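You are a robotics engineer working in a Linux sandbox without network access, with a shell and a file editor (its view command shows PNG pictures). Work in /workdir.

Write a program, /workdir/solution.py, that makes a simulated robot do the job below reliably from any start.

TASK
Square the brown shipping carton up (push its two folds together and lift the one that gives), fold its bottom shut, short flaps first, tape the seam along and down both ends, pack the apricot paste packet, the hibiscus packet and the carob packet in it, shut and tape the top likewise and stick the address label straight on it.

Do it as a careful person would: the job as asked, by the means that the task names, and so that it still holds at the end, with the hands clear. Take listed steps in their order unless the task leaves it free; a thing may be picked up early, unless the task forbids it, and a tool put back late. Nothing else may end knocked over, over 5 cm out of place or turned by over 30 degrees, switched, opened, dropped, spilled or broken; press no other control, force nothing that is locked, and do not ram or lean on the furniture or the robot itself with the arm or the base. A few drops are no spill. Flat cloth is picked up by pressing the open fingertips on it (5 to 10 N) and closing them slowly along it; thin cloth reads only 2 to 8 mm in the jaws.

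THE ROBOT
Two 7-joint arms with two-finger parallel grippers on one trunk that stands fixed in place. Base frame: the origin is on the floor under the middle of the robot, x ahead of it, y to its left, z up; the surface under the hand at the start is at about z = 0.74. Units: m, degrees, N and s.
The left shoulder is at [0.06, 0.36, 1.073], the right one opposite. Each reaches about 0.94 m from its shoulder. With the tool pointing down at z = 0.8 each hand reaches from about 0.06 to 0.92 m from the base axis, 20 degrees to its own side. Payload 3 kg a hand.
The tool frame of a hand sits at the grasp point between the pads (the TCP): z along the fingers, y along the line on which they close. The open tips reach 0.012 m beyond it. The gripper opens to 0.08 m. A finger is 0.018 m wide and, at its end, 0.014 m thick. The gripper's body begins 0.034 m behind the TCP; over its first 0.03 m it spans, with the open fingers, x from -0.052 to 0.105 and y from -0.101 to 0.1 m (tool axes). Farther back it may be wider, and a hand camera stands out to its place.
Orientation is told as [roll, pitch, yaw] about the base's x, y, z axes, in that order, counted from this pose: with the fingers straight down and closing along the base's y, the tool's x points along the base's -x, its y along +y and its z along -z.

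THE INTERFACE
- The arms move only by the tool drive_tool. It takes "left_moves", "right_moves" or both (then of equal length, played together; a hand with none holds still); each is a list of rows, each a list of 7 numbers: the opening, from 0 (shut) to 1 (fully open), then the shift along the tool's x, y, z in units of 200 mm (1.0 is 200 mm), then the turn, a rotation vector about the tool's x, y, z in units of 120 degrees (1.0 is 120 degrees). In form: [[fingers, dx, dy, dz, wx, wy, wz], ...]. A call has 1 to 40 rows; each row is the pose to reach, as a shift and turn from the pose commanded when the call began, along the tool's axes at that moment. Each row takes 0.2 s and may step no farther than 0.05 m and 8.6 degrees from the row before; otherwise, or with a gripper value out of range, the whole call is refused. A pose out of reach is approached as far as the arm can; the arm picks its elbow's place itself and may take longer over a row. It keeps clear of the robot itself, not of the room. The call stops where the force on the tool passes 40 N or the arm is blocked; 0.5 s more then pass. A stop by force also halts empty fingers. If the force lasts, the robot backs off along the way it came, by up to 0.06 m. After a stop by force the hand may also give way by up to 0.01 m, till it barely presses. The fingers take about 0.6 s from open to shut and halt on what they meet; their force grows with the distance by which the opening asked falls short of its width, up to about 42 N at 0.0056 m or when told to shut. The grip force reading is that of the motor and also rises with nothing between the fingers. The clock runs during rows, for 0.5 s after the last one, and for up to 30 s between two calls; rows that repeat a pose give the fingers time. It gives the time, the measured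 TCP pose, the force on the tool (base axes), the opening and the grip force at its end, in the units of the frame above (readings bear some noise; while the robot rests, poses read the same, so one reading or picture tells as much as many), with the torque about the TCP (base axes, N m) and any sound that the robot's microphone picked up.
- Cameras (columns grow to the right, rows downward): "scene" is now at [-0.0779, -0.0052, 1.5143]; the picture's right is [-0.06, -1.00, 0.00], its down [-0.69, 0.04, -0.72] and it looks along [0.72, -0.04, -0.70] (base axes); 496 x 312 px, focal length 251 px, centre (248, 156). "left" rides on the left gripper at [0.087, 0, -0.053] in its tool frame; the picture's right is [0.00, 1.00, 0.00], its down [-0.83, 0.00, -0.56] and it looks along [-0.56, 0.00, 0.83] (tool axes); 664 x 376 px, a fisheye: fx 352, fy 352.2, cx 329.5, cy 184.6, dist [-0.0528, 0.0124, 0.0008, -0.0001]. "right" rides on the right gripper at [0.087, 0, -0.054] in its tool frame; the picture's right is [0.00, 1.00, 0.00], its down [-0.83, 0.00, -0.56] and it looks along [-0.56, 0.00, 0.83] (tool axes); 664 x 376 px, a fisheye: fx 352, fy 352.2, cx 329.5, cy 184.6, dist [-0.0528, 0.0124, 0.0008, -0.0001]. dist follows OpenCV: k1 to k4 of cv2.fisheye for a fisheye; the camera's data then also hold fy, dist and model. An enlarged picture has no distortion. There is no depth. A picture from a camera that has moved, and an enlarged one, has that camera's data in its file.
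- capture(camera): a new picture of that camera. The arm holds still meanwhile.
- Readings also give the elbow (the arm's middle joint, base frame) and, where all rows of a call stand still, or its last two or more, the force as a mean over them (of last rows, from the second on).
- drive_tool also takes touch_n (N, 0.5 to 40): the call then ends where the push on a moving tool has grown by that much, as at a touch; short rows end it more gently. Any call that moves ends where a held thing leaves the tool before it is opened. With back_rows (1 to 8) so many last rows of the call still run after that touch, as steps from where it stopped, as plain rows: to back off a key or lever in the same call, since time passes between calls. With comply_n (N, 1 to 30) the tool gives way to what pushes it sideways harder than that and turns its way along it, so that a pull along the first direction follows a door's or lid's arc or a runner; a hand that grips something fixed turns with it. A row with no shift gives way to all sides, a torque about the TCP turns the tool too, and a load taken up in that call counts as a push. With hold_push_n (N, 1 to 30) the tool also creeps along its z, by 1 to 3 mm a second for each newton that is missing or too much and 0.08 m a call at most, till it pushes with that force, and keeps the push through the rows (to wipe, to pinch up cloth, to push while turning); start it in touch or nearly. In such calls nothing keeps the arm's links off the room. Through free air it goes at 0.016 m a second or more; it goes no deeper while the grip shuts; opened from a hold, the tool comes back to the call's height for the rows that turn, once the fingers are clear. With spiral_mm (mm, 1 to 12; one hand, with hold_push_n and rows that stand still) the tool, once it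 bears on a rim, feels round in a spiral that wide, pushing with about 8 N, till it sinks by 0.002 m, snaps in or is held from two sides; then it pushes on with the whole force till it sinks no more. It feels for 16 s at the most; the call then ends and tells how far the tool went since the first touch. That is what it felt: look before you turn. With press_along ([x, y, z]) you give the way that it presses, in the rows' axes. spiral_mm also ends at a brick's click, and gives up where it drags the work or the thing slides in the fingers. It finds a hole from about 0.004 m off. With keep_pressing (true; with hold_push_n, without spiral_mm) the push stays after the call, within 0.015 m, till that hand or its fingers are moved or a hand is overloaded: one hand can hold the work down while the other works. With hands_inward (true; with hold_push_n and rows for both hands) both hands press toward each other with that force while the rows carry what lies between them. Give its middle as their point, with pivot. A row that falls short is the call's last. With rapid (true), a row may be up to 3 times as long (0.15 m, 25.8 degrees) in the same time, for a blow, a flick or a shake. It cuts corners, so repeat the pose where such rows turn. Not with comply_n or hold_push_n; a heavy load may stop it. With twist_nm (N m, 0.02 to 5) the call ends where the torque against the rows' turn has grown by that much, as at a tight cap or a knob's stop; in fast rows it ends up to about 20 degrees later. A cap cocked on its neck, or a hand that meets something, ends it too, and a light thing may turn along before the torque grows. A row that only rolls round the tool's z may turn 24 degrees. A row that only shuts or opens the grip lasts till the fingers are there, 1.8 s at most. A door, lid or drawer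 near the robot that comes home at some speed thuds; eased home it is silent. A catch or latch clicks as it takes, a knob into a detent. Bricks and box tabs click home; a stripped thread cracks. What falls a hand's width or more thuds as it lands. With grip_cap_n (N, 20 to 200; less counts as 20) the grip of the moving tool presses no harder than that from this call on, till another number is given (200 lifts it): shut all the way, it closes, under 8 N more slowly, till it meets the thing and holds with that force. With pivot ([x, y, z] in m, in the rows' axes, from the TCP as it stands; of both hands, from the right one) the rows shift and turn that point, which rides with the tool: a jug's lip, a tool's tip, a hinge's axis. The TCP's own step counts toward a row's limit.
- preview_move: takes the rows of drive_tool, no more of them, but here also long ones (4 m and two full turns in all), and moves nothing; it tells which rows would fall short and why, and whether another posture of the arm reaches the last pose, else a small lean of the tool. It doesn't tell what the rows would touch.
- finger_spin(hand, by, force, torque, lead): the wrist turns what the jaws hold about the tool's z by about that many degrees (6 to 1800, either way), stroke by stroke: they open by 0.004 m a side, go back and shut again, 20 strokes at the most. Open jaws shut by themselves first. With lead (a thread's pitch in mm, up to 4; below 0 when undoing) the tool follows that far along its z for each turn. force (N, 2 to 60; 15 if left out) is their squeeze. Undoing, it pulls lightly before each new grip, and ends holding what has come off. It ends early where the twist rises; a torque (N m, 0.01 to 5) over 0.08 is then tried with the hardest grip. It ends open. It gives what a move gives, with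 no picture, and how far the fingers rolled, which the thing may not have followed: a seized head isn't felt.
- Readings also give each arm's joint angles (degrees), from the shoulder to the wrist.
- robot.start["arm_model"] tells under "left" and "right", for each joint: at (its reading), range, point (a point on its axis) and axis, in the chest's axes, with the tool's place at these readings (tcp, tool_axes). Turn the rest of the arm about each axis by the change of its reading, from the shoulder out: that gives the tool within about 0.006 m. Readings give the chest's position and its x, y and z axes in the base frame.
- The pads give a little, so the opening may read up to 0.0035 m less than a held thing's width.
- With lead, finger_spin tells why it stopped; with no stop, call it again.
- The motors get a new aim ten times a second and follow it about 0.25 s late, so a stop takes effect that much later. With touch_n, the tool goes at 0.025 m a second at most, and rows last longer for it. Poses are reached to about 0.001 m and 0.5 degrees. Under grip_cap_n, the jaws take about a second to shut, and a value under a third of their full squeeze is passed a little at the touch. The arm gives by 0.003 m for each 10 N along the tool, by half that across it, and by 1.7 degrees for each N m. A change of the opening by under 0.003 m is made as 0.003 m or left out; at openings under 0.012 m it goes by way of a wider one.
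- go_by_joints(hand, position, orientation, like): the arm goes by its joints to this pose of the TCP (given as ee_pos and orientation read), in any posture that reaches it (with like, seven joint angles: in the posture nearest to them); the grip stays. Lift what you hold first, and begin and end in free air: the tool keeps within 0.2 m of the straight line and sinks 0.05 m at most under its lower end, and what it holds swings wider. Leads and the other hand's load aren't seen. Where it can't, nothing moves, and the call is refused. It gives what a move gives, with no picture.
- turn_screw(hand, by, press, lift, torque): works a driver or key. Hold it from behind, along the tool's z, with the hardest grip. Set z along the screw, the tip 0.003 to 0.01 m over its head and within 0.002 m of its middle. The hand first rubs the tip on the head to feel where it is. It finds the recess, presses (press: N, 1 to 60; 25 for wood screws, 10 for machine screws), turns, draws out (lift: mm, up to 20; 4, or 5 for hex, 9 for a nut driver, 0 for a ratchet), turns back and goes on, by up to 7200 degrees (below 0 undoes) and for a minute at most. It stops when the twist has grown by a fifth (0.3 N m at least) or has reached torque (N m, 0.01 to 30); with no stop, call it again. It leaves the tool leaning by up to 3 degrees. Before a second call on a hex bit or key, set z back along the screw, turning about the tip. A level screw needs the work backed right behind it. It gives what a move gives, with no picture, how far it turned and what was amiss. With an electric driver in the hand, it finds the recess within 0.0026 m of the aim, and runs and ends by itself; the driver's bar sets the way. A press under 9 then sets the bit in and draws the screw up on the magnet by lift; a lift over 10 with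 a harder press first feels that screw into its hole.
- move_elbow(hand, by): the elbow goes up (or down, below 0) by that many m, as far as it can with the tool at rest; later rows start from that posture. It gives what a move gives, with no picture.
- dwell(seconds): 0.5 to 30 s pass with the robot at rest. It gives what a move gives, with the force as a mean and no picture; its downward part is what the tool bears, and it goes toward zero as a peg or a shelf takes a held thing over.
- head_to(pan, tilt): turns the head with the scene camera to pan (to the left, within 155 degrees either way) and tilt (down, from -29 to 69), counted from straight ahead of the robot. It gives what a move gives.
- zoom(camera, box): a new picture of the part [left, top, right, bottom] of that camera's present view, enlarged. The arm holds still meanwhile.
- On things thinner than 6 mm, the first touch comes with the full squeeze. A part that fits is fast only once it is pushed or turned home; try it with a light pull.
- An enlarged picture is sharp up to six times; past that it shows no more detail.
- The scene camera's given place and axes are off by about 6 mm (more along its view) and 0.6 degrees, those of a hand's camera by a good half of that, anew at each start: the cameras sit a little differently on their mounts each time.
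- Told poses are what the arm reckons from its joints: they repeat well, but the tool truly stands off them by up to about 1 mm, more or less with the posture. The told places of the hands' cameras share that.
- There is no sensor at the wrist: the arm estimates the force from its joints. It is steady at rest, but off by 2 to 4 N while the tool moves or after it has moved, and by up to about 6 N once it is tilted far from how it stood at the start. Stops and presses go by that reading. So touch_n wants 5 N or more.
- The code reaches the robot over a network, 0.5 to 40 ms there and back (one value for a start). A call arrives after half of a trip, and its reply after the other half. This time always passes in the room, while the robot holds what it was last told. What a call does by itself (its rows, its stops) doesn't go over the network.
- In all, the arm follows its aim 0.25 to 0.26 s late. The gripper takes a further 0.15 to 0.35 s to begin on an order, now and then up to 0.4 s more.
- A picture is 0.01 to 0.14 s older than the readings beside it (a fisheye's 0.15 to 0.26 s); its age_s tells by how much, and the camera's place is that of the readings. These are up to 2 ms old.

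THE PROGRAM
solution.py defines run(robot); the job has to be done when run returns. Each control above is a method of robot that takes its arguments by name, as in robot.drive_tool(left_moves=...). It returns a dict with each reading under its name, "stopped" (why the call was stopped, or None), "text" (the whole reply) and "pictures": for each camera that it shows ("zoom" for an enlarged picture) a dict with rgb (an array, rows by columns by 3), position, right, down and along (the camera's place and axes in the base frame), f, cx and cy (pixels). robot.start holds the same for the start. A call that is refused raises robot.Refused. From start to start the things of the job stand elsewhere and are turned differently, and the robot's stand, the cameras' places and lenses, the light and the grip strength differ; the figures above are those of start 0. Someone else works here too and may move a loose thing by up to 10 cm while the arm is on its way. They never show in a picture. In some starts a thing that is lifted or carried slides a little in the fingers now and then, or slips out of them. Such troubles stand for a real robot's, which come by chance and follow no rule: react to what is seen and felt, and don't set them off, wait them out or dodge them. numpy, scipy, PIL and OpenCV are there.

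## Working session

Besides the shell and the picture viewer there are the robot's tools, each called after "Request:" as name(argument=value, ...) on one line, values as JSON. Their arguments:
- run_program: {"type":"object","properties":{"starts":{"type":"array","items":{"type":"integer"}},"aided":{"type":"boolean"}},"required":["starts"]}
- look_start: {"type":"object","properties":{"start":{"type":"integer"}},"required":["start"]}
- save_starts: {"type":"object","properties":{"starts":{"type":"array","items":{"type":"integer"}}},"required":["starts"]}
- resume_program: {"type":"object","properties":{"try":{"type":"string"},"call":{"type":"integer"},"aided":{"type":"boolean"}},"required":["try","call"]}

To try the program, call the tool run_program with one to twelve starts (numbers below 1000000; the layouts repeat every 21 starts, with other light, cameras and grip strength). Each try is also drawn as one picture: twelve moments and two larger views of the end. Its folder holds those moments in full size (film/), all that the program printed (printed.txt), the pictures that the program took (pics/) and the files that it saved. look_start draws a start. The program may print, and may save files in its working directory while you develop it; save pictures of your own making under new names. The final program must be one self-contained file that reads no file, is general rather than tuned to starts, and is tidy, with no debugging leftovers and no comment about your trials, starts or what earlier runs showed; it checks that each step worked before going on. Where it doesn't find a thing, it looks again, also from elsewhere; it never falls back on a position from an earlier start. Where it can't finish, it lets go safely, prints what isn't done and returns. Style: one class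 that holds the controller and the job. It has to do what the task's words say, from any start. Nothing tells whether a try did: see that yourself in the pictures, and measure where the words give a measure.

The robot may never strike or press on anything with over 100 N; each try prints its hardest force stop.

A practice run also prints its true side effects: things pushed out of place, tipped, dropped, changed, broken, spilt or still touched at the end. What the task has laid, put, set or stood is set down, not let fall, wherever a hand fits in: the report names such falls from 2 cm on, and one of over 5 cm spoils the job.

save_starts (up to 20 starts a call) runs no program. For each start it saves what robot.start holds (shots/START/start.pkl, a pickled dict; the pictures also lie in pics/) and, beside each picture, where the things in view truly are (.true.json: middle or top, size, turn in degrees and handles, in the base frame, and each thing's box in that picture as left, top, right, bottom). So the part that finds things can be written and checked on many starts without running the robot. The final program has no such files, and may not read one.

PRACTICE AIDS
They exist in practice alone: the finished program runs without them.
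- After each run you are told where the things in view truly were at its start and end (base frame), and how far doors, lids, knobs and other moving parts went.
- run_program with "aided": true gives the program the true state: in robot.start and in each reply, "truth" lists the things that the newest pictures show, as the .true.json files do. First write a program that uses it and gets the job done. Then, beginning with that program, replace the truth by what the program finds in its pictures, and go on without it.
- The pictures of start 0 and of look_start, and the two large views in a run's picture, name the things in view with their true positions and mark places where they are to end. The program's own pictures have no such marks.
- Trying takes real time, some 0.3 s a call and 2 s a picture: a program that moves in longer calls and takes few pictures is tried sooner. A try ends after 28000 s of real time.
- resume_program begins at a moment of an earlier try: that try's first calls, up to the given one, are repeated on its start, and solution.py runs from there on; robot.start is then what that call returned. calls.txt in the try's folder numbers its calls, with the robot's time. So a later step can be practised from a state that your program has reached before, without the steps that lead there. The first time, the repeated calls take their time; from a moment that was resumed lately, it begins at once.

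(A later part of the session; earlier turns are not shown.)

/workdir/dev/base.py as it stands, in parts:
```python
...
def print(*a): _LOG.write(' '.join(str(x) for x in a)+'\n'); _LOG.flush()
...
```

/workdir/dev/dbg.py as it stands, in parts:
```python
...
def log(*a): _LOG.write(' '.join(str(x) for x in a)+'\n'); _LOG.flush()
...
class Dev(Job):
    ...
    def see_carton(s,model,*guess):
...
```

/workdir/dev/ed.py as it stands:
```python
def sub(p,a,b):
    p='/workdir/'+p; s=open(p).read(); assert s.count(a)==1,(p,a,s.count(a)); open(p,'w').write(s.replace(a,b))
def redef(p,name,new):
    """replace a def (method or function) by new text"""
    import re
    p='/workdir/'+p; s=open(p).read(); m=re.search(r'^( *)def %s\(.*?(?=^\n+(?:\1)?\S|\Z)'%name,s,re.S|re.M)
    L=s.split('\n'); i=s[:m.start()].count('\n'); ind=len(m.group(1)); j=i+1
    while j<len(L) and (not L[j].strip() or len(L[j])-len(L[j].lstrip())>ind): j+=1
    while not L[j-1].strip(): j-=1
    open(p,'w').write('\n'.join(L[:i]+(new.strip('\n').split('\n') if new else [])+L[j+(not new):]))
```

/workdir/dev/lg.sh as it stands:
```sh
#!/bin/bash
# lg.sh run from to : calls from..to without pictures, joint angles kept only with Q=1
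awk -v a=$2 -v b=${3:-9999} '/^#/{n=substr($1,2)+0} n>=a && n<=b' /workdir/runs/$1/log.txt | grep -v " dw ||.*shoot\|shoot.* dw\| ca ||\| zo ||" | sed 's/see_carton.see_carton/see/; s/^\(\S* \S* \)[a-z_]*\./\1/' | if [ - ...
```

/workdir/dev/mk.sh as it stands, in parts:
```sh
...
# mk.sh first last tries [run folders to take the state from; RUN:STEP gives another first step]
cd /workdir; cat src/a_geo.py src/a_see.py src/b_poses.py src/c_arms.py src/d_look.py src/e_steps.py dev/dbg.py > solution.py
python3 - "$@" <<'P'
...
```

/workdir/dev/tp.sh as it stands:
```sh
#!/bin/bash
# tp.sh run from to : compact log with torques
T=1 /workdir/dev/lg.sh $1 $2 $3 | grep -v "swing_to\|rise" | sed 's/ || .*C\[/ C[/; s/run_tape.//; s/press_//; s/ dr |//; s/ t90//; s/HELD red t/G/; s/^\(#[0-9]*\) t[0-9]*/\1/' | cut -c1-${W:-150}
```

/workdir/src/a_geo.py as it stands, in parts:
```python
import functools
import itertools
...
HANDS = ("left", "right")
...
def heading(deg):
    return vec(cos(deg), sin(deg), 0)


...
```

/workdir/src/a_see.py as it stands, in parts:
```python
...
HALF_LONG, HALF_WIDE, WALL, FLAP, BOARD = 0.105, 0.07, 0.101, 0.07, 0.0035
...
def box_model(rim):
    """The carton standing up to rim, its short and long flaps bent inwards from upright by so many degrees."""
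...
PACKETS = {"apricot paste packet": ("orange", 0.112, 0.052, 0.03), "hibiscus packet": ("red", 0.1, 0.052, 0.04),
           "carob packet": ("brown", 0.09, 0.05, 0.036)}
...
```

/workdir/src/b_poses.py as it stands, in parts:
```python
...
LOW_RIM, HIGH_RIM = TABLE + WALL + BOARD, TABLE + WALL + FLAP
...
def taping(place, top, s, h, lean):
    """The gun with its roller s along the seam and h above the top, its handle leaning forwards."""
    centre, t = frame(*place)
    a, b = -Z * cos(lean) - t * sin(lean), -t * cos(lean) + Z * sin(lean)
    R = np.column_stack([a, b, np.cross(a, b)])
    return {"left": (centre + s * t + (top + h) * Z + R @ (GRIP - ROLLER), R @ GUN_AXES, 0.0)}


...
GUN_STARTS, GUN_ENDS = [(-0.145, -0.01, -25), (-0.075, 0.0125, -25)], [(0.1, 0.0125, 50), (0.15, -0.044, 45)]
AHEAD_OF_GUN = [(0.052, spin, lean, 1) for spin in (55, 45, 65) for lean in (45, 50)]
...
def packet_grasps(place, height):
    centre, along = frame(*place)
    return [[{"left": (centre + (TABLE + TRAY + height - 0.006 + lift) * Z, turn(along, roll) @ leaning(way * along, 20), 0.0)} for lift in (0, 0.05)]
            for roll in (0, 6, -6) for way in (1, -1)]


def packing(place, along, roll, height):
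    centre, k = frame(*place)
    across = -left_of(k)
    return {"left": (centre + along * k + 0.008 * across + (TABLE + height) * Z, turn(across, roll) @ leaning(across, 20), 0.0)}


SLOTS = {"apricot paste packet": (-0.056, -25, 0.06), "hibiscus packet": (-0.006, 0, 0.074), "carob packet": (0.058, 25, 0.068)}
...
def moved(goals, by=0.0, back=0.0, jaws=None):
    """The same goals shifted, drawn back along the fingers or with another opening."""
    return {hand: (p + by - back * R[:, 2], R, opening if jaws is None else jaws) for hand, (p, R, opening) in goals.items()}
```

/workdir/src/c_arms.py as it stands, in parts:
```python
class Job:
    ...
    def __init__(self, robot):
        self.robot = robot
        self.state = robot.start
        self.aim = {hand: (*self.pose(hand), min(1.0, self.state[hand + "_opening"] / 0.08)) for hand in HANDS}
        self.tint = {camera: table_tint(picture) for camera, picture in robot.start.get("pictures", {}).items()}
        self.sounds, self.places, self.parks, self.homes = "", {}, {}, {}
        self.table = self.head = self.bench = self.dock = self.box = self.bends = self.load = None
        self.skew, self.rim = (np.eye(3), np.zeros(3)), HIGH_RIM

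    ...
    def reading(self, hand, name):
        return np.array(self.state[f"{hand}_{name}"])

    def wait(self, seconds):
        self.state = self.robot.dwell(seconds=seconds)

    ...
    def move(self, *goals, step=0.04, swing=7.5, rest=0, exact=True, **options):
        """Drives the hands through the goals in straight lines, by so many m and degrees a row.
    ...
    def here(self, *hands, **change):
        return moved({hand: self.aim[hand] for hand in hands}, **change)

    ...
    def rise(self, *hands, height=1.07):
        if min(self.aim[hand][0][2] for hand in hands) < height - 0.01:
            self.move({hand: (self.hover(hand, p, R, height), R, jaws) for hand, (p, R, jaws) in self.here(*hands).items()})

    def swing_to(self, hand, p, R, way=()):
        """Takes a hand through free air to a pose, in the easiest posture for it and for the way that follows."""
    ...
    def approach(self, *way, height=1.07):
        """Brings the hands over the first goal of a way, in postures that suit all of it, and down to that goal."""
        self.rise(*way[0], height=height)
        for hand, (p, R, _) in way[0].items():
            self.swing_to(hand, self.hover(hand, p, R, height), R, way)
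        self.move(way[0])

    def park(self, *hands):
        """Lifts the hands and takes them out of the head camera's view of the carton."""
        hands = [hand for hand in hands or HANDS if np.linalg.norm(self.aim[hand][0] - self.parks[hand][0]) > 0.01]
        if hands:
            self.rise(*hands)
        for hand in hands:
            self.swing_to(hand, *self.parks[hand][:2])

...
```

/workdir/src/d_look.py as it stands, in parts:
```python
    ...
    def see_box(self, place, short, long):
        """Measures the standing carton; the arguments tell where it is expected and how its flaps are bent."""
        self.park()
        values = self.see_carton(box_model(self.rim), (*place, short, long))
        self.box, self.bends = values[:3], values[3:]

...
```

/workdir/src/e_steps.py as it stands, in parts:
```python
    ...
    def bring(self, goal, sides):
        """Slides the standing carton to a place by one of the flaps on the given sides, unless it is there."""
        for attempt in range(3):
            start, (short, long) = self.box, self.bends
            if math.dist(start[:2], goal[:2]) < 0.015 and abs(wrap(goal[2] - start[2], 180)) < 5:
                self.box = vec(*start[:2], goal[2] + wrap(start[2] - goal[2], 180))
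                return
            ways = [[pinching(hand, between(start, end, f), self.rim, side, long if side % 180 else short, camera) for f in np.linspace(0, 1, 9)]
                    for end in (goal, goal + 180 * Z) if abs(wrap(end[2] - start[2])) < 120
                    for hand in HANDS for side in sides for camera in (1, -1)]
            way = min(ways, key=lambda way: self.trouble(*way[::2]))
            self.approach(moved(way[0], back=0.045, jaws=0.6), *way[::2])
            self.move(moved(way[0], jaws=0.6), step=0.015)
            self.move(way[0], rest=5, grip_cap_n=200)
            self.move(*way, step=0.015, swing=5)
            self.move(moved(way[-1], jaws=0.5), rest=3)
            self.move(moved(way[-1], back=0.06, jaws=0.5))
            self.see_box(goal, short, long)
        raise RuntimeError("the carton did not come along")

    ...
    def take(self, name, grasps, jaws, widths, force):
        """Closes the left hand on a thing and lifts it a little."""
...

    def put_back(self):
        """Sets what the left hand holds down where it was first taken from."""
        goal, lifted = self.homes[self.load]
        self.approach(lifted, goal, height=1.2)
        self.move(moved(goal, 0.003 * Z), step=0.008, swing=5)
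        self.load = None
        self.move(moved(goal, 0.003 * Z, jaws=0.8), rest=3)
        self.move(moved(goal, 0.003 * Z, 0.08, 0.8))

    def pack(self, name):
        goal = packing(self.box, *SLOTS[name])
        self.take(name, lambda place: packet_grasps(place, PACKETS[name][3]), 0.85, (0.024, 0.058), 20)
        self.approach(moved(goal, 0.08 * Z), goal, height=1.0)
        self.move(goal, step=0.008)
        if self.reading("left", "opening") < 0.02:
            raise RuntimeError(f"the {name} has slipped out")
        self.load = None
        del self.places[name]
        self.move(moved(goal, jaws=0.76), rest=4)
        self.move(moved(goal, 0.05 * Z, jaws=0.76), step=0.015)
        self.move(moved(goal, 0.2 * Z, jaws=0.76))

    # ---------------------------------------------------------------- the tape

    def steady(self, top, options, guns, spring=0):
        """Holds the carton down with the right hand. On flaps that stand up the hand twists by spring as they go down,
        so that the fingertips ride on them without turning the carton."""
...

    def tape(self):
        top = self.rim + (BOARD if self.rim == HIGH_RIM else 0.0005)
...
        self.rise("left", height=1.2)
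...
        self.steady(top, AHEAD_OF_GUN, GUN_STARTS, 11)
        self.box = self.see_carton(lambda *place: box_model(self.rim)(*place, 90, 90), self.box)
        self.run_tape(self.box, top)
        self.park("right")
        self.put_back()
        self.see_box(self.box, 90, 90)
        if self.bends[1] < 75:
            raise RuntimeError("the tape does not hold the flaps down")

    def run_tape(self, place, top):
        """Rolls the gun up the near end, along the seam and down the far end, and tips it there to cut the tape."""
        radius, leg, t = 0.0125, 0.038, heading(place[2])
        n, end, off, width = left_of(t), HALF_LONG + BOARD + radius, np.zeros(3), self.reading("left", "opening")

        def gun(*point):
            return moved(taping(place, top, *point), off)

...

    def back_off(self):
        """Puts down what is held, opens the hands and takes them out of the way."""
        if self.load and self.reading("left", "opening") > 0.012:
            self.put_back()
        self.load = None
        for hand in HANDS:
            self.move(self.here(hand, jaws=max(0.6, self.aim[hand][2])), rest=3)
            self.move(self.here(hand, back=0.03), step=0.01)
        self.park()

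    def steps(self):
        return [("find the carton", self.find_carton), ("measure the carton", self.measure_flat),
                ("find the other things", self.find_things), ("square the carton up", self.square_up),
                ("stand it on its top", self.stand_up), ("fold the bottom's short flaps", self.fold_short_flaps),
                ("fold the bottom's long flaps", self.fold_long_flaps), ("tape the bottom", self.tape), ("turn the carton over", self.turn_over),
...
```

```bash
cd /workdir; W=130 dev/tp.sh 058_start4 126 200 | grep -v "steady\|let_go" | sed 's/C\[.*y-1[0-9]*//' | head -75; for r in 058_start4 059_start0; do grep -A1 "pack\." runs/$r/log.txt | grep -v "shoot\|^--" | sed 's/ T\[[^]]*\]//; s/|| .*y-9[0-9] t90//; s/pack.//' | cut -c1-150; done
```

```text
#126 take L[422 852 811] F[1 1 -0] T[0.11 0.21 -0.15] o56.3 
#127 take L[426 858 776] F[0 -0 1] T[0.20 -0.04 0.02] o56.3 
#128 take L[425 859 777] F[-1 1 2] T[0.04 0.21 -0.16] o23.1  G[-41 16 4]g25
#129 take L[425 858 867] F[2 0 -5] T[0.58 0.38 0.10] o21.9  G[-40 17 4]g25
   SEE <lambda> 0.49 [594 335] [10] err [4.9 -0.3 -0.7]
#144 L[348 297 1024] F[1 -2 -6] T[0.37 0.46 0.13] o21.9  G[-41 17 4]g25
#145 wall.roll L[361 300 1024] F[-3 -4 -7] T[0.11 0.58 0.31] o21.9  G[-41 17 4]g25
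#146 wall.roll L[364 300 1024] F[-4 -4 -7] T[0.09 0.96 0.07] o21.9  G[-41 17 4]g25
   NOTE 146 ['heard: rip']
#147 wall.roll L[367 301 1023] F[-4 -4 -6] T[0.09 1.01 -0.03] o22.1  G[-41 18 4]g24
#148 wall.roll L[369 301 1023] F[-6 -2 -6] T[0.10 1.16 0.08] o22.4  G[-41 18 4]g25
#149 roll L[370 301 1057] F[-6 -2 -7] T[0.32 1.03 0.01] o22.4  G[-41 19 3]g25
   NOTE 149 ['heard: rip, rip']
#150 roll L[386 304 1078] F[0 -2 -5] T[0.51 0.47 -0.03] o21.9  G[-42 18 4]g25
#151 top.roll L[386 304 1075] F[-0 -1 -1] T[0.58 -0.05 0.14] o21.9  G[-42 17 4]g25
   NOTE 151 ['heard: rip']
#152 top.roll L[386 304 1074] F[-1 -3 2] T[0.50 -0.18 0.08] o21.9  G[-41 17 4]g25
#153 roll L[411 308 1074] F[-1 -2 1] T[0.41 -0.22 0.03] o22.1  G[-42 17 4]g25
   NOTE 153 ['heard: rip, rip']
#156 top.roll L[481 321 1096] F[-2 -2 2] T[0.21 -0.14 0.23] o22.4  G[-42 16 4]g25
   NOTE 156 ['heard: rip']
#157 top.roll L[556 334 1109] F[-2 -2 10] T[0.20 0.22 0.10] o22.4  G[-42 15 4]g25
   NOTE 157 ['heard: rip, rip']
#158 top.roll L[632 348 1107] F[-2 -3 2] T[-0.02 0.73 0.26] o21.9  G[-41 17 4]g25
   NOTE 158 ['heard: rip']
#159 top.roll L[706 362 1092] F[-1 -3 -0] T[0.20 0.71 0.29] o21.9  G[-40 17 4]g25
   NOTE 159 ['heard: rip, rip']
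#160 top.roll L[706 362 1092] F[-1 -2 1] T[0.17 0.75 0.29] o21.9  G[-40 17 4]g26
#161 top.roll L[775 374 1066] F[-2 -1 -2] T[0.12 0.61 0.36] o21.9  G[-40 18 3]g25
   NOTE 161 ['heard: rip, rip']
#162 top.roll L[775 374 1065] F[-0 -1 1] T[0.17 0.83 0.31] o21.9  G[-41 17 3]g25
#163 top.roll L[798 379 1064] F[-2 -3 0] T[0.02 1.04 0.30] o21.9  G[-41 17 4]g24
   NOTE 163 ['heard: rip, rip']
#164 top.roll L[798 379 1064] F[-2 -3 1] T[0.01 1.06 0.30] o21.9  G[-41 17 4]g25
#173 roll L[829 384 1039] F[-1 -3 -6] T[0.40 0.28 0.43] o21.9  G[-41 17 4]g25
#174 wall.roll L[829 384 1039] F[-0 -3 -6] T[0.41 0.29 0.42] o21.9  G[-41 17 4]g25
#175 wall.roll L[826 384 1039] F[0 -3 -7] T[0.46 0.19 0.22] o21.9  G[-41 17 4]g25
#176 wall.roll L[823 383 1039] F[0 -1 -6] T[0.61 0.24 0.13] o21.9  G[-41 17 3]g25
#177 wall.roll L[820 383 1039] F[0 -2 -7] T[0.56 0.14 0.22] o21.9  G[-40 17 4]g25
#178 wall.roll L[818 382 1039] F[2 -2 -5] T[0.65 -0.15 0.25] o21.9  G[-41 17 4]g25
#179 wall.roll L[816 382 1039] F[4 -2 -6] T[0.67 -0.22 0.12] o22.3  G[-41 17 4]g25
#180 roll L[815 382 1007] F[2 -1 -5] T[0.57 -0.22 0.42] o22.3  G[-41 16 4]g25
#181 roll L[819 382 1006] F[-2 0 -6] T[0.28 0.17 0.36] o22.3  G[-41 16 4]g26
#182 L[782 376 1031] F[2 -2 -6] T[0.49 -0.15 -0.01] o22.3  G[-42 16 4]g25
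   NOTE 182 ['heard: snap']
#183 L[816 382 1036] F[-0 -3 -6] T[0.41 0.20 0.22] o22.3  G[-41 16 4]g25
#184 L[817 382 1124] F[0 -2 -6] T[0.37 0.24 -0.03] o22.3  G[-41 16 4]g25
#187 L[736 368 1220] F[-0 -2 -6] T[0.40 0.38 0.13] o22.3  G[-42 16 3]g25
#192 put_back.approach L[425 858 866] F[-2 0 -5] T[0.59 0.14 0.02] o21.9  G[-42 17 5]g25
#193 put_back L[425 859 780] F[2 1 0] T[-0.30 0.09 0.20] o21.9  G[-42 17 4]g25
#194 put_back L[425 858 779] F[-1 0 -0] T[0.14 -0.04 0.02] o64.3 
#195 put_back L[418 845 858] F[1 1 0] T[0.13 0.17 -0.03] o64.3 
   SEE model 0.69 [591 338] [11 95 94] err [2.7 0.2 0.2]
STEP 8 turn the carton over at call 199 t=433
#261 t567 take.reach_for.approach.swing_to go | L[284 717 1070] F[-0 0 -1] o48.3 q[-49 -10 -6 127 -6 82 -12] 
#262 t569 take.reach_for.approach dr | L[282 718 846] F[-1 -1 -1] o68.2 q[-48 12 -8 139 -4 49 -11] 
   SPOT apricot paste t 0.74 [276 714 41] err [-1 -0 -1]
#265 t572 take dr | L[284 722 801] F[-0 0 -1] o68.2 q[-48 20 -8 137 -4 43 -12] 
#266 t573 take dr | L[275 714 768] F[-0 1 -1] o68.2 q[-50 24 -6 138 -5 38 -12] 
#267 t576 take dr | L[275 714 768] F[-0 1 0] o52.0 q[-50 23 -6 138 -5 38 -12]  HELD apric[-5 -0 8]g20
#268 t577 take dr | L[276 714 818] F[1 -1 -3] o52.0 q[-50 16 -7 140 -5 44 -12]  HELD apric[-5 -0 8]g20
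#269 t579 approach.rise dr | L[275 714 999] F[0 -0 -2] o52.0 q[-48 -6 -8 135 -6 72 -12]  HELD apric[-4 0 8]g20
#270 t582 approach.swing_to go | L[454 563 1000] F[1 1 -1] o52.0 q[-62 -5 36 132 -2 67 -98]  HELD apric[-4 1 8]g19
#271 t585 approach.swing_to go | L[600 285 1000] F[-1 -0 -4] o52.0 q[-88 41 90 138 -38 25 -151]  HELD apric[-4 -0 8]g20
#272 t586 approach dr | L[599 284 880] F[-0 -1 -2] o52.0 q[-67 41 62 138 -47 9 -148]  HELD apric[-4 -0 8]g19
#273 t589 dr | L[599 284 800] F[-1 0 -3] o52.0 q[-51 46 43 134 -53 -1 -145]  HELD apric[-4 0 8]g20
#277 t595 take.reach_for.approach.rise dr | L[600 284 1070] F[-0 0 -2] o61.0 q[-94 43 102 135 -33 36 -151] 
#278 t597 take.reach_for.approach.swing_to go | L[525 432 1071] F[-1 0 -1] o61.0 q[-58 -8 45 123 10 76 -123] 
#279 t600 take.reach_for.approach.swing_to go | L[430 597 1070] F[-0 0 0] o61.0 q[-44 -4 15 121 -7 86 -54] 
#280 t602 take.reach_for.approach.swing_to go | L[337 665 1070] F[0 -1 -0] o61.0 q[-35 -11 -12 128 -2 82 3] 
#281 t604 take.reach_for.approach dr | L[338 665 855] F[-1 0 -2] o68.0 q[-34 10 -13 140 4 50 -2] 
   SPOT hibiscus t 0.50 [334 650 45] err [-0 -1 3]
#284 t606 take dr | L[342 658 811] F[-0 -0 -1] o68.0 q[-34 17 -12 140 5 44 -4] 
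#285 t608 take dr | L[334 649 778] F[-1 -0 -1] o68.0 q[-34 21 -11 141 6 39 -6] 
#286 t610 take dr | L[334 649 778] F[-1 -0 -0] o51.9 q[-34 21 -11 141 6 39 -6]  HELD hibis[-6 -0 13]g19
#287 t612 take dr | L[334 649 828] F[0 1 -3] o51.9 q[-33 13 -13 142 4 46 -4]  HELD hibis[-6 -1 13]g20
#288 t613 approach.rise dr | L[334 650 999] F[0 0 -2] o51.9 q[-32 -9 -14 137 -2 72 1]  HELD hibis[-7 -0 13]g19
#289 t616 approach.swing_to go | L[509 529 1003] F[-1 2 -1] o51.9 q[-47 -8 26 138 6 48 -95]  HELD hibis[-7 0 13]g19
#290 t619 approach.swing_to go | L[601 334 1000] F[0 1 -2] o51.9 q[-65 -7 69 140 14 23 -190]  HELD hibis[-7 -1 13]g19
#291 t621 approach dr | L[603 333 894] F[1 -0 -1] o51.9 q[-45 17 42 139 -45 12 -146]  HELD hibis[-6 -1 13]g20
#292 t623 dr | L[602 333 814] F[1 0 0] o51.9 q[-26 28 20 132 -70 5 -123]  HELD hibis[-6 -1 13]g19
#296 t629 take.reach_for.approach.rise dr | L[603 334 1070] F[1 -0 -2] o60.9 q[-57 -17 58 135 24 36 -197] 
#297 t632 take.reach_for.approach.swing_to go | L[530 481 1077] F[0 0 -1] o60.9 q[-47 -14 29 132 14 59 -94] 
#298 t635 take.reach_for.approach.swing_to go | L[398 599 1070] F[0 -1 -1] o60.9 q[-40 -11 2 128 4 82 9] 
#299 t637 take.reach_for.approach dr | L[398 599 852] F[-0 2 1] o67.8 q[-38 10 1 140 4 50 8] 
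   SPOT carob t 0.27 [390 590 43] err [-1 2 1]
#302 t640 take dr | L[399 599 807] F[0 -1 0] o67.8 q[-37 17 1 139 3 44 5] 
#303 t641 take dr | L[389 591 774] F[1 0 -1] o67.8 q[-37 21 1 140 3 38 5] 
#304 t644 take dr | L[390 591 774] F[1 -0 -1] o50.0 q[-37 21 1 140 3 38 4]  HELD carob[-3 -0 12]g20
#305 t645 take dr | L[389 590 820] F[0 1 0] o41.8 q[-37 14 1 142 3 44 5] 
   NOTE 305 ['stopped in row 7 (left hand): the held thing left the tool; the commanded pose is now the measured one']
#242 t510 take.reach_for.approach.swing_to go | L[716 435 1070] F[-1 -2 -0] o48.4 q[-17 10 11 112 -10 37 -180] 
#243 t511 take.reach_for.approach dr | L[717 436 846] F[0 -0 1] o68.4 q[-12 32 4 116 -23 12 -168] 
   SPOT apricot paste t 0.80 [731 440 -1] err [1 -1 -0]
#246 t514 take dr | L[719 438 801] F[-1 1 -0] o68.4 q[-12 39 3 113 -25 8 -168] 
#247 t515 take dr | L[731 441 771] F[-2 2 6] o68.0 q[-12 44 3 109 -26 7 -168] 
#248 t518 take dr | L[731 441 768] F[0 -0 2] o53.4 q[-12 44 2 109 -26 7 -168]  HELD apric[-3 -0 9]g20
#249 t520 take dr | L[731 441 818] F[-1 0 -4] o53.4 q[-13 38 4 112 -23 11 -171]  HELD apric[-3 1 9]g21
#250 t522 approach.rise dr | L[731 440 1000] F[-1 -1 -3] o53.4 q[-22 18 16 112 -14 30 -179]  HELD apric[-3 0 9]g21
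#251 t524 approach.swing_to go | L[774 180 1000] F[0 -0 -2] o53.4 q[15 27 -1 99 10 32 -172]  HELD apric[-3 -0 10]g21
#252 t526 approach.swing_to go | L[690 -126 1000] F[0 2 -3] o53.4 q[54 38 -21 86 38 31 -167]  HELD apric[-3 0 9]g20
#253 t527 approach dr | L[690 -126 881] F[1 -0 -2] o53.4 q[49 48 -13 86 46 21 -176]  HELD apric[-3 0 9]g20
#254 t529 dr | L[690 -126 801] F[2 -0 -1] o52.7 q[46 57 -8 80 50 16 -180]  HELD apric[-4 0 10]g18
#258 t535 take.reach_for.approach.rise dr | L[690 -124 1070] F[-0 -1 -2] o60.7 q[55 33 -23 84 34 38 -162] 
#259 t537 take.reach_for.approach.swing_to go | L[759 74 1070] F[1 -1 -1] o60.7 q[26 38 -9 64 16 74 -78] 
#260 t540 take.reach_for.approach.swing_to go | L[741 354 1070] F[-0 -0 -1] o60.7 q[-0 44 1 50 0 106 3] 
#261 t542 take.reach_for.approach dr | L[741 354 856] F[1 1 0] o67.7 q[-0 51 1 70 0 79 3] 
   SPOT hibiscus t 0.44 [727 355 0] err [-2 -1 1]
#264 t544 take dr | L[739 355 811] F[-1 1 2] o67.7 q[-0 55 1 70 -1 75 1] 
#265 t546 take dr | L[727 355 778] F[0 0 1] o67.7 q[0 55 1 74 -1 70 1] 
#266 t549 take dr | L[727 355 778] F[0 0 1] o51.2 q[-0 55 1 74 -1 70 1]  HELD hibis[-7 -0 12]g20
#267 t550 take dr | L[727 355 828] F[0 0 -2] o51.2 q[-0 50 1 76 -1 74 1]  HELD hibis[-7 -0 12]g20
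#268 t552 approach.rise dr | L[727 355 943] F[0 0 -1] o43.1 q[0 42 1 73 -0 85 1] 
   NOTE 268 ['stopped in row 4 (left hand): the held thing left the tool; the commanded pose is now the measured one']
```

```bash
cd /workdir; python3 - <<'P'
exec(open('dev/ed.py').read())
redef('src/e_steps.py','pack','''
    def pack(self, name):
        if name not in self.places:
            return
        self.see_box(self.box, *self.bends)
        goal = packing(self.box, *SLOTS[name])
        self.take(name, lambda place: packet_grasps(place, PACKETS[name][3]), 0.85, (0.024, 0.058), 20)
        self.approach(moved(goal, 0.18 * Z), goal, height=0.98)
        self.check_load()
        del self.places[name]
        self.move(moved(goal, 0.08 * Z))
        self.move(goal, step=0.008)
        self.load = None
        self.move(moved(goal, jaws=0.76), rest=4)
        self.move(moved(goal, 0.05 * Z, jaws=0.76), step=0.015)
        self.move(moved(goal, 0.2 * Z, jaws=0.76))
''')
sub('src/e_steps.py','''    def put_back(self):''','''    def check_load(self):
        if self.reading("left", "opening") < 0.015:
            raise RuntimeError(f"the {self.load} has slipped out")

    def put_back(self):''')
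redef('src/e_steps.py','tape','''
    def tape(self):
        """Tapes the seam that is on top, unless the flaps are held down already."""
        top = self.rim + (BOARD if self.rim == HIGH_RIM else 0.0005)
        self.see_box(self.box, *self.bends)
        if not self.taped:
            self.take("tape gun", gun_grasps, 0.7, (0.015, 0.028), 200)
            self.rise("left", height=1.2)
            ready = moved(taping(self.box, top, -0.16, 0.08, -10), 0.22 * heading(self.box[2] + 90))
            self.swing_to("left", *ready["left"][:2], [taping(self.box, top, *point) for point in GUN_STARTS + GUN_ENDS])
            self.steady(top, AHEAD_OF_GUN, GUN_STARTS, 11)
            self.box = self.see_carton(lambda *place: box_model(self.rim)(*place, 90, 90), self.box)
            self.check_load()
            self.run_tape(self.box, top)
            self.taped = True
            self.park("right")
            self.put_back()
            self.see_box(self.box, 90, 90)
        self.taped = False
        if self.bends[1] < 75:
            raise RuntimeError("the tape does not hold the flaps down")
''')
sub('src/c_arms.py','self.skew, self.rim = (np.eye(3), np.zeros(3)), HIGH_RIM','self.skew, self.rim, self.taped = (np.eye(3), np.zeros(3)), HIGH_RIM, False')
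redef('src/e_steps.py','back_off','''
    def back_off(self):
        """Puts down what is held, opens the hands and takes them out of the way."""
        self.wait(2)
        self.move(self.here("right", by=0.02 * Z), step=0.01, exact=False)
        if self.load and self.reading("left", "opening") > 0.015:
            self.put_back()
        self.load = None
        for hand in HANDS:
            if self.aim[hand][0][2] < 1.05:
                self.move(self.here(hand, jaws=max(0.6, self.aim[hand][2])), rest=3)
                self.move(self.here(hand, back=0.03), step=0.01, exact=False)
        self.park()
''')
sub('src/e_steps.py','''        for attempt in range(3):
            start, (short, long) = self.box, self.bends''','''        self.see_box(self.box, *self.bends)
        for _ in range(3):
            start, (short, long) = self.box, self.bends''')
open('src/e_steps.py','a').write('''
    def attempt(self, what, step):
        """Tries a step a few times, backing off after each failure, and tells whether it worked."""
        for _ in range(4):
            try:
                step()
                return True
            except (RuntimeError, self.robot.Refused) as reason:
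                print(f"Could not {what}: {reason}")
            for _ in range(2):
                with contextlib.suppress(RuntimeError, self.robot.Refused):
                    self.back_off()
                    break
        return False

    def work(self):
        steps = self.steps()
        while steps and self.attempt(*steps[0]):
            del steps[0]
        print("Not done: " + "; ".join(what for what, _ in steps) if steps else "The carton is packed, taped and labelled.")
''')
sub('src/a_geo.py','import functools','import contextlib\nimport functools')
s=open('dev/dbg.py').read(); i=s.index("    KEEP=(")
open('dev/dbg.py','w').write(s[:i]+'''    KEEP=('homes','aim','tint','places','parks','load','table','head','bench','dock','box','bends','skew','rim','taped')
    def back_off(s):
        try: super().back_off()
        except Exception as e: log('BACKOFF FAILED',repr(e)); raise
    def drive(s,first=0,last=99,tries=2):
        class Stop(Exception): pass
        def wrapped(k,what,step):
            n=[0]
            def f():
                if not n[0]: pickle.dump({'n':s.robot.n,'time':s.state['time'],**{a:copy.deepcopy(getattr(s,a)) for a in s.KEEP}},open('state%02d.pkl'%k,'wb'))
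                n[0]+=1; log('STEP',k,what,'at call',s.robot.n,'t=%.0f'%s.state['time'])
                try: step()
                except (RuntimeError,s.robot.Refused) as e:
                    log('FAILED',k,repr(e),'|',' < '.join('%s:%d'%(f.name,f.lineno) for f in traceback.extract_tb(e.__traceback__)[::-1]))
                    if n[0]>=tries: print('GAVE UP',k,what,e); raise Stop
                    raise
            return what,f
        steps=[wrapped(k,*x) for k,x in list(enumerate(s.steps()))[first:last]]; s.steps=lambda:list(steps)
        try: s.work(); log('DONE t=%.0f'%s.state['time'])
        except Stop: pass
''')
P
dev/mk.sh 7 99 3 059_start0:12 053_start2 058_start4:13
```

```text
059_start0 resume at call 257
053_start2 resume at call 125
058_start4 resume at call 295
```

Request:
resume_program(try="059_start0", call=257, aided=true)

```text
start 0: the program ran to its end; ended at 764 s after 120 calls; force stops 3, the hardest at 51 N; side effects: parcel back top is still touched; parcel front top is still touched; picture: runs/060_start0/film.png
truly, at the start (base frame, m): brown shipping carton middle [0.688, 0.038, 0.742], turned -85.0 degrees; apricot paste packet middle [0.73, 0.441, 0.759], turned -1.0 degrees; brown shipping carton inside top [0.643, 0.034, 0.813], turned -85.0 degrees; hibiscus packet middle [0.729, 0.356, 0.764], turned -1.0 degrees; carob packet middle [0.727, 0.271, 0.762], turned -1.0 degrees; address label middle [0.637, -0.451, 0.815], turned -73.0 degrees; brown shipping carton back wall middle [0.7, -0.102, 0.751], turned to 178.0 degrees (shut 90.0, open 0.0); brown shipping carton back bottom flap middle [0.614, -0.109, 0.751], turned to 0.0 degrees (shut 90.0, open 0.0); brown shipping carton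 back top flap middle [0.786, -0.094, 0.751], turned to 0.0 degrees (shut 90.0, open 0.0); packet tray middle [0.729, 0.356, 0.746], turned -91.0 degrees; brown shipping carton front bottom flap middle [0.602, 0.03, 0.742], turned to 0.0 degrees (shut 90.0, open 0.0); brown shipping carton left wall middle [0.685, 0.073, 0.748], turned to 2.0 degrees (shut 90.0, open 0.0); brown shipping carton front top flap middle [0.774, 0.045, 0.742], turned to 0.0 degrees (shut 90.0, open 0.0); brown shipping carton left bottom flap middle [0.603, 0.066, 0.748], turned to 0.0 degrees (shut 90.0, open 0.0); label feeder middle [0.662, -0.443, 0.777], turned -73.0 degrees; brown shipping carton left top flap middle [0.767, 0.08, 0.748], turned to 0.0 degrees (shut 90.0, open 0.0)
truly, at the end (base frame, m): brown shipping carton middle [0.659, 0.112, 0.792], turned 21.0 degrees; apricot paste packet middle [0.746, 0.077, 0.762], turned 110.0 degrees; brown shipping carton inside top [0.685, 0.045, 0.748], turned 21.0 degrees; hibiscus packet middle [0.696, 0.047, 0.765], turned -69.0 degrees; carob packet middle [0.627, 0.019, 0.765], turned -68.0 degrees; address label middle [0.637, -0.451, 0.815], turned -73.0 degrees; brown shipping carton front top flap middle [0.664, 0.099, 0.876], turned to 22.4 degrees (shut 90.0, open 0.0); brown shipping carton back top flap middle [0.713, -0.016, 0.878], turned to 8.3 degrees (shut 90.0, open 0.0); brown shipping carton back wall middle [0.715, -0.021, 0.792], turned to 91.4 degrees (shut 90.0, open 0.0); brown shipping carton left top flap middle [0.62, 0.02, 0.842], turned to 85.2 degrees (shut 90.0, open 0.0); brown shipping carton right top flap middle [0.754, 0.071, 0.846], turned to 78.8 degrees (shut 90.0, open 0.0); brown shipping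 carton front bottom flap middle [0.672, 0.079, 0.742], turned to 90.0 degrees (shut 90.0, open 0.0); brown shipping carton back bottom flap middle [0.702, 0.013, 0.742], turned to 90.0 degrees (shut 90.0, open 0.0); brown shipping carton left wall middle [0.587, 0.006, 0.792], turned to 88.6 degrees (shut 90.0, open 0.0); brown shipping carton right wall middle [0.786, 0.085, 0.792], turned to 88.6 degrees (shut 90.0, open 0.0); brown shipping carton left bottom flap middle [0.62, 0.02, 0.745], turned to 89.7 degrees (shut 90.0, open 0.0)
truly, parts that move: brown shipping carton back wall turns from 90 (shut) to 0 (open) degrees: 178 at the start, 91.4 to 178 on the way, 91.4 at the end; brown shipping carton back bottom flap turns from 90 (shut) to 0 (open) degrees: 0 at the start, 0 to 90 on the way, 90 at the end; brown shipping carton back top flap turns from 90 (shut) to 0 (open) degrees: 0 at the start, -53.2 to 8.4 on the way, 8.3 at the end; brown shipping carton front bottom flap turns from 90 (shut) to 0 (open) degrees: 0 at the start, 0 to 90.2 on the way, 90 at the end; brown shipping carton left wall turns from 90 (shut) to 0 (open) degrees: 2 at the start, 2 to 88.6 on the way, 88.6 at the end; brown shipping carton front top flap turns from 90 (shut) to 0 (open) degrees: 0 at the start, -48.6 to 24.6 on the way, 22.4 at the end; brown shipping carton left bottom flap turns from 90 (shut) to 0 (open) degrees: 0 at the start, 0 to 89.9 on the way, 89.7 at the end; brown shipping carton left top flap turns from 90 (shut) to 0 (open) degrees: 0 at the start, -49.4 to 140.9 on the way, 85.2 at the end
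Could not fold the top's long flaps: stopped in row 19 (left hand): the force on the tool passed its limit at 49 N (the readings are from after the stop); the commanded pose is now the measured one
Could not fold the top's long flaps: stopped in row 19 (left hand): the force on the tool passed its limit at 47 N (the readings are from after the stop); the commanded pose is now the measured one
GAVE UP 15 fold the top's long flaps stopped in row 19 (left hand): the force on the tool passed its limit at 51 N (the readings are from after the stop); the commanded pose is now the measured one
```

Request:
resume_program(try="058_start4", call=295, aided=true)

```text
start 4: the program ran to its end; ended at 836 s after 101 calls; force stops 3, the hardest at 50 N; side effects: parcel back top is still touched; parcel front top is still touched; picture: runs/061_start4/film.png
truly, at the start (base frame, m): brown shipping carton middle [0.562, 0.435, 0.742], turned -45.0 degrees; apricot paste packet middle [0.277, 0.714, 0.759], turned 42.0 degrees; brown shipping carton inside top [0.53, 0.404, 0.813], turned -45.0 degrees; hibiscus packet middle [0.334, 0.651, 0.764], turned 42.0 degrees; carob packet middle [0.391, 0.588, 0.762], turned 42.0 degrees; address label middle [0.824, 0.167, 0.815], turned -58.0 degrees; brown shipping carton left bottom flap middle [0.479, 0.402, 0.748], turned to 0.0 degrees (shut 90.0, open 0.0); packet tray middle [0.334, 0.651, 0.746], turned -48.0 degrees; brown shipping carton left wall middle [0.537, 0.46, 0.748], turned to 2.0 degrees (shut 90.0, open 0.0); brown shipping carton front bottom flap middle [0.501, 0.374, 0.742], turned to 0.0 degrees (shut 90.0, open 0.0); brown shipping carton left top flap middle [0.595,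 0.519, 0.748], turned to 0.0 degrees (shut 90.0, open 0.0); brown shipping carton front top flap middle [0.623, 0.497, 0.742], turned to 0.0 degrees (shut 90.0, open 0.0); red tape gun middle [0.459, 0.831, 0.769], turned -59.0 degrees; brown shipping carton back bottom flap middle [0.6, 0.275, 0.751], turned to 0.0 degrees (shut 90.0, open 0.0); brown shipping carton right bottom flap middle [0.628, 0.253, 0.744], turned to -0.0 degrees (shut 90.0, open 0.0); brown shipping carton back wall middle [0.661, 0.337, 0.751], turned to 178.0 degrees (shut 90.0, open 0.0)
truly, at the end (base frame, m): brown shipping carton middle [0.569, 0.402, 0.792], turned 11.0 degrees; apricot paste packet middle [0.646, 0.353, 0.762], turned -78.0 degrees; brown shipping carton inside top [0.583, 0.331, 0.748], turned 11.0 degrees; carob packet middle [0.519, 0.326, 0.765], turned -79.0 degrees; address label middle [0.824, 0.167, 0.815], turned -58.0 degrees; brown shipping carton back top flap middle [0.599, 0.279, 0.874], turned to 29.0 degrees (shut 90.0, open 0.0); brown shipping carton front top flap middle [0.57, 0.401, 0.879], turned to 1.4 degrees (shut 90.0, open 0.0); brown shipping carton back wall middle [0.602, 0.262, 0.792], turned to 92.7 degrees (shut 90.0, open 0.0); brown shipping carton left top flap middle [0.515, 0.32, 0.846], turned to 79.3 degrees (shut 90.0, open 0.0); brown shipping carton right top flap middle [0.656, 0.344, 0.839], turned to 90.2 degrees (shut 90.0, open 0.0); brown shipping carton back bottom flap middle [0.596, 0.297, 0.742], turned to 90.0 degrees (shut 90.0, open 0.0); brown shipping carton left wall middle [0.481, 0.312, 0.792], turned to 87.3 degrees (shut 90.0, open 0.0); brown shipping carton right wall middle [0.691, 0.352, 0.792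], turned to 87.3 degrees (shut 90.0, open 0.0); brown shipping carton right bottom flap middle [0.656, 0.344, 0.745], turned to 89.7 degrees (shut 90.0, open 0.0); label feeder middle [0.846, 0.18, 0.777], turned -58.0 degrees; packet tray middle [0.334, 0.651, 0.746], turned -48.0 degrees
truly, parts that move: brown shipping carton left bottom flap turns from 90 (shut) to 0 (open) degrees: 0 at the start, 0 to 90 on the way, 89.7 at the end; brown shipping carton left wall turns from 90 (shut) to 0 (open) degrees: 2 at the start, 2 to 87.4 on the way, 87.3 at the end; brown shipping carton front bottom flap turns from 90 (shut) to 0 (open) degrees: 0 at the start, 0 to 90.3 on the way, 90 at the end; brown shipping carton left top flap turns from 90 (shut) to 0 (open) degrees: 0 at the start, -49.5 to 131.9 on the way, 79.3 at the end; brown shipping carton front top flap turns from 90 (shut) to 0 (open) degrees: 0 at the start, -87.8 to 1.4 on the way, 1.4 at the end; brown shipping carton back bottom flap turns from 90 (shut) to 0 (open) degrees: 0 at the start, 0 to 90.3 on the way, 90 at the end; brown shipping carton right bottom flap turns from 90 (shut) to 0 (open) degrees: -0 at the start, -0 to 90 on the way, 89.7 at the end; brown shipping carton back wall turns from 90 (shut) to 0 (open) degrees: 178 at the start, 92.6 to 178 on the way, 92.7 at the end
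Could not fold the top's long flaps: stopped in row 19 (right hand): the force on the tool passed its limit at 46 N (the readings are from after the stop); the commanded pose is now the measured one
Could not fold the top's long flaps: stopped in row 19 (right hand): the force on the tool passed its limit at 49 N (the readings are from after the stop); the commanded pose is now the measured one
GAVE UP 15 fold the top's long flaps stopped in row 19 (right hand): the force on the tool passed its limit at 50 N (the readings are from after the stop); the commanded pose is now the measured one
```

```bash
cd /workdir && ls && wc -l src/*.py && cat dev/mk.sh && ls runs 2>/dev/null | tail -5
```

```text
dev
old
pics
runs
shots
solution.py
src
start0
tmp
  172 src/a_geo.py
  212 src/a_see.py
  156 src/b_poses.py
  226 src/c_arms.py
  146 src/d_look.py
  411 src/e_steps.py
 1323 total
#!/bin/bash
# mk.sh first last tries [run folders to take the state from; RUN:STEP gives another first step]
cd /workdir; cat src/a_geo.py src/a_see.py src/b_poses.py src/c_arms.py src/d_look.py src/e_steps.py dev/dbg.py > solution.py
python3 - "$@" <<'P'
import sys,pickle,base64,zlib
first,last,tries=map(int,sys.argv[1:4]); s='\ndef run(robot):\n    j=Dev(robot); first=%d\n'%first
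if len(sys.argv)>4:
    ds=[]
    for r in sys.argv[4:]:
        r,k=(r.split(':')+[first])[:2]; r=r.replace('runs/','')
        d=pickle.load(open('runs/%s/state%02d.pkl'%(r,int(k)),'rb')); print(r,'resume at call',d['n']); ds.append({**d,'first':int(k),'head':{**d['head'],'rgb':0*d['head']['rgb']}})
    s+='    import base64,zlib; ds=pickle.loads(zlib.decompress(base64.b64decode(%r)))\n'%base64.b64encode(zlib.compress(pickle.dumps(ds)))
    s+='    d=min(ds,key=lambda d:sum(math.dist(d["aim"][h][0],j.aim[h][0]) for h in HANDS)+0.001*abs(d.get("time",j.state["time"])-j.state["time"])+(math.dist(d["C"],j.robot.T["C"]["centre"]) if "C" in d and "C" in j.robot.T else 0)); j.robot.n=d.pop("n"); first=d.pop("first"); j.__dict__.update(d)\n'
open('solution.py','a').write(s+'    j.drive(first,%d,%d)\n'%(last,tries))
P
python3 -m pyflakes solution.py 2>/dev/null; python3 -c "import ast;ast.parse(open('solution.py').read())"
057_start4
058_start4
059_start0
060_start0
061_start4
```

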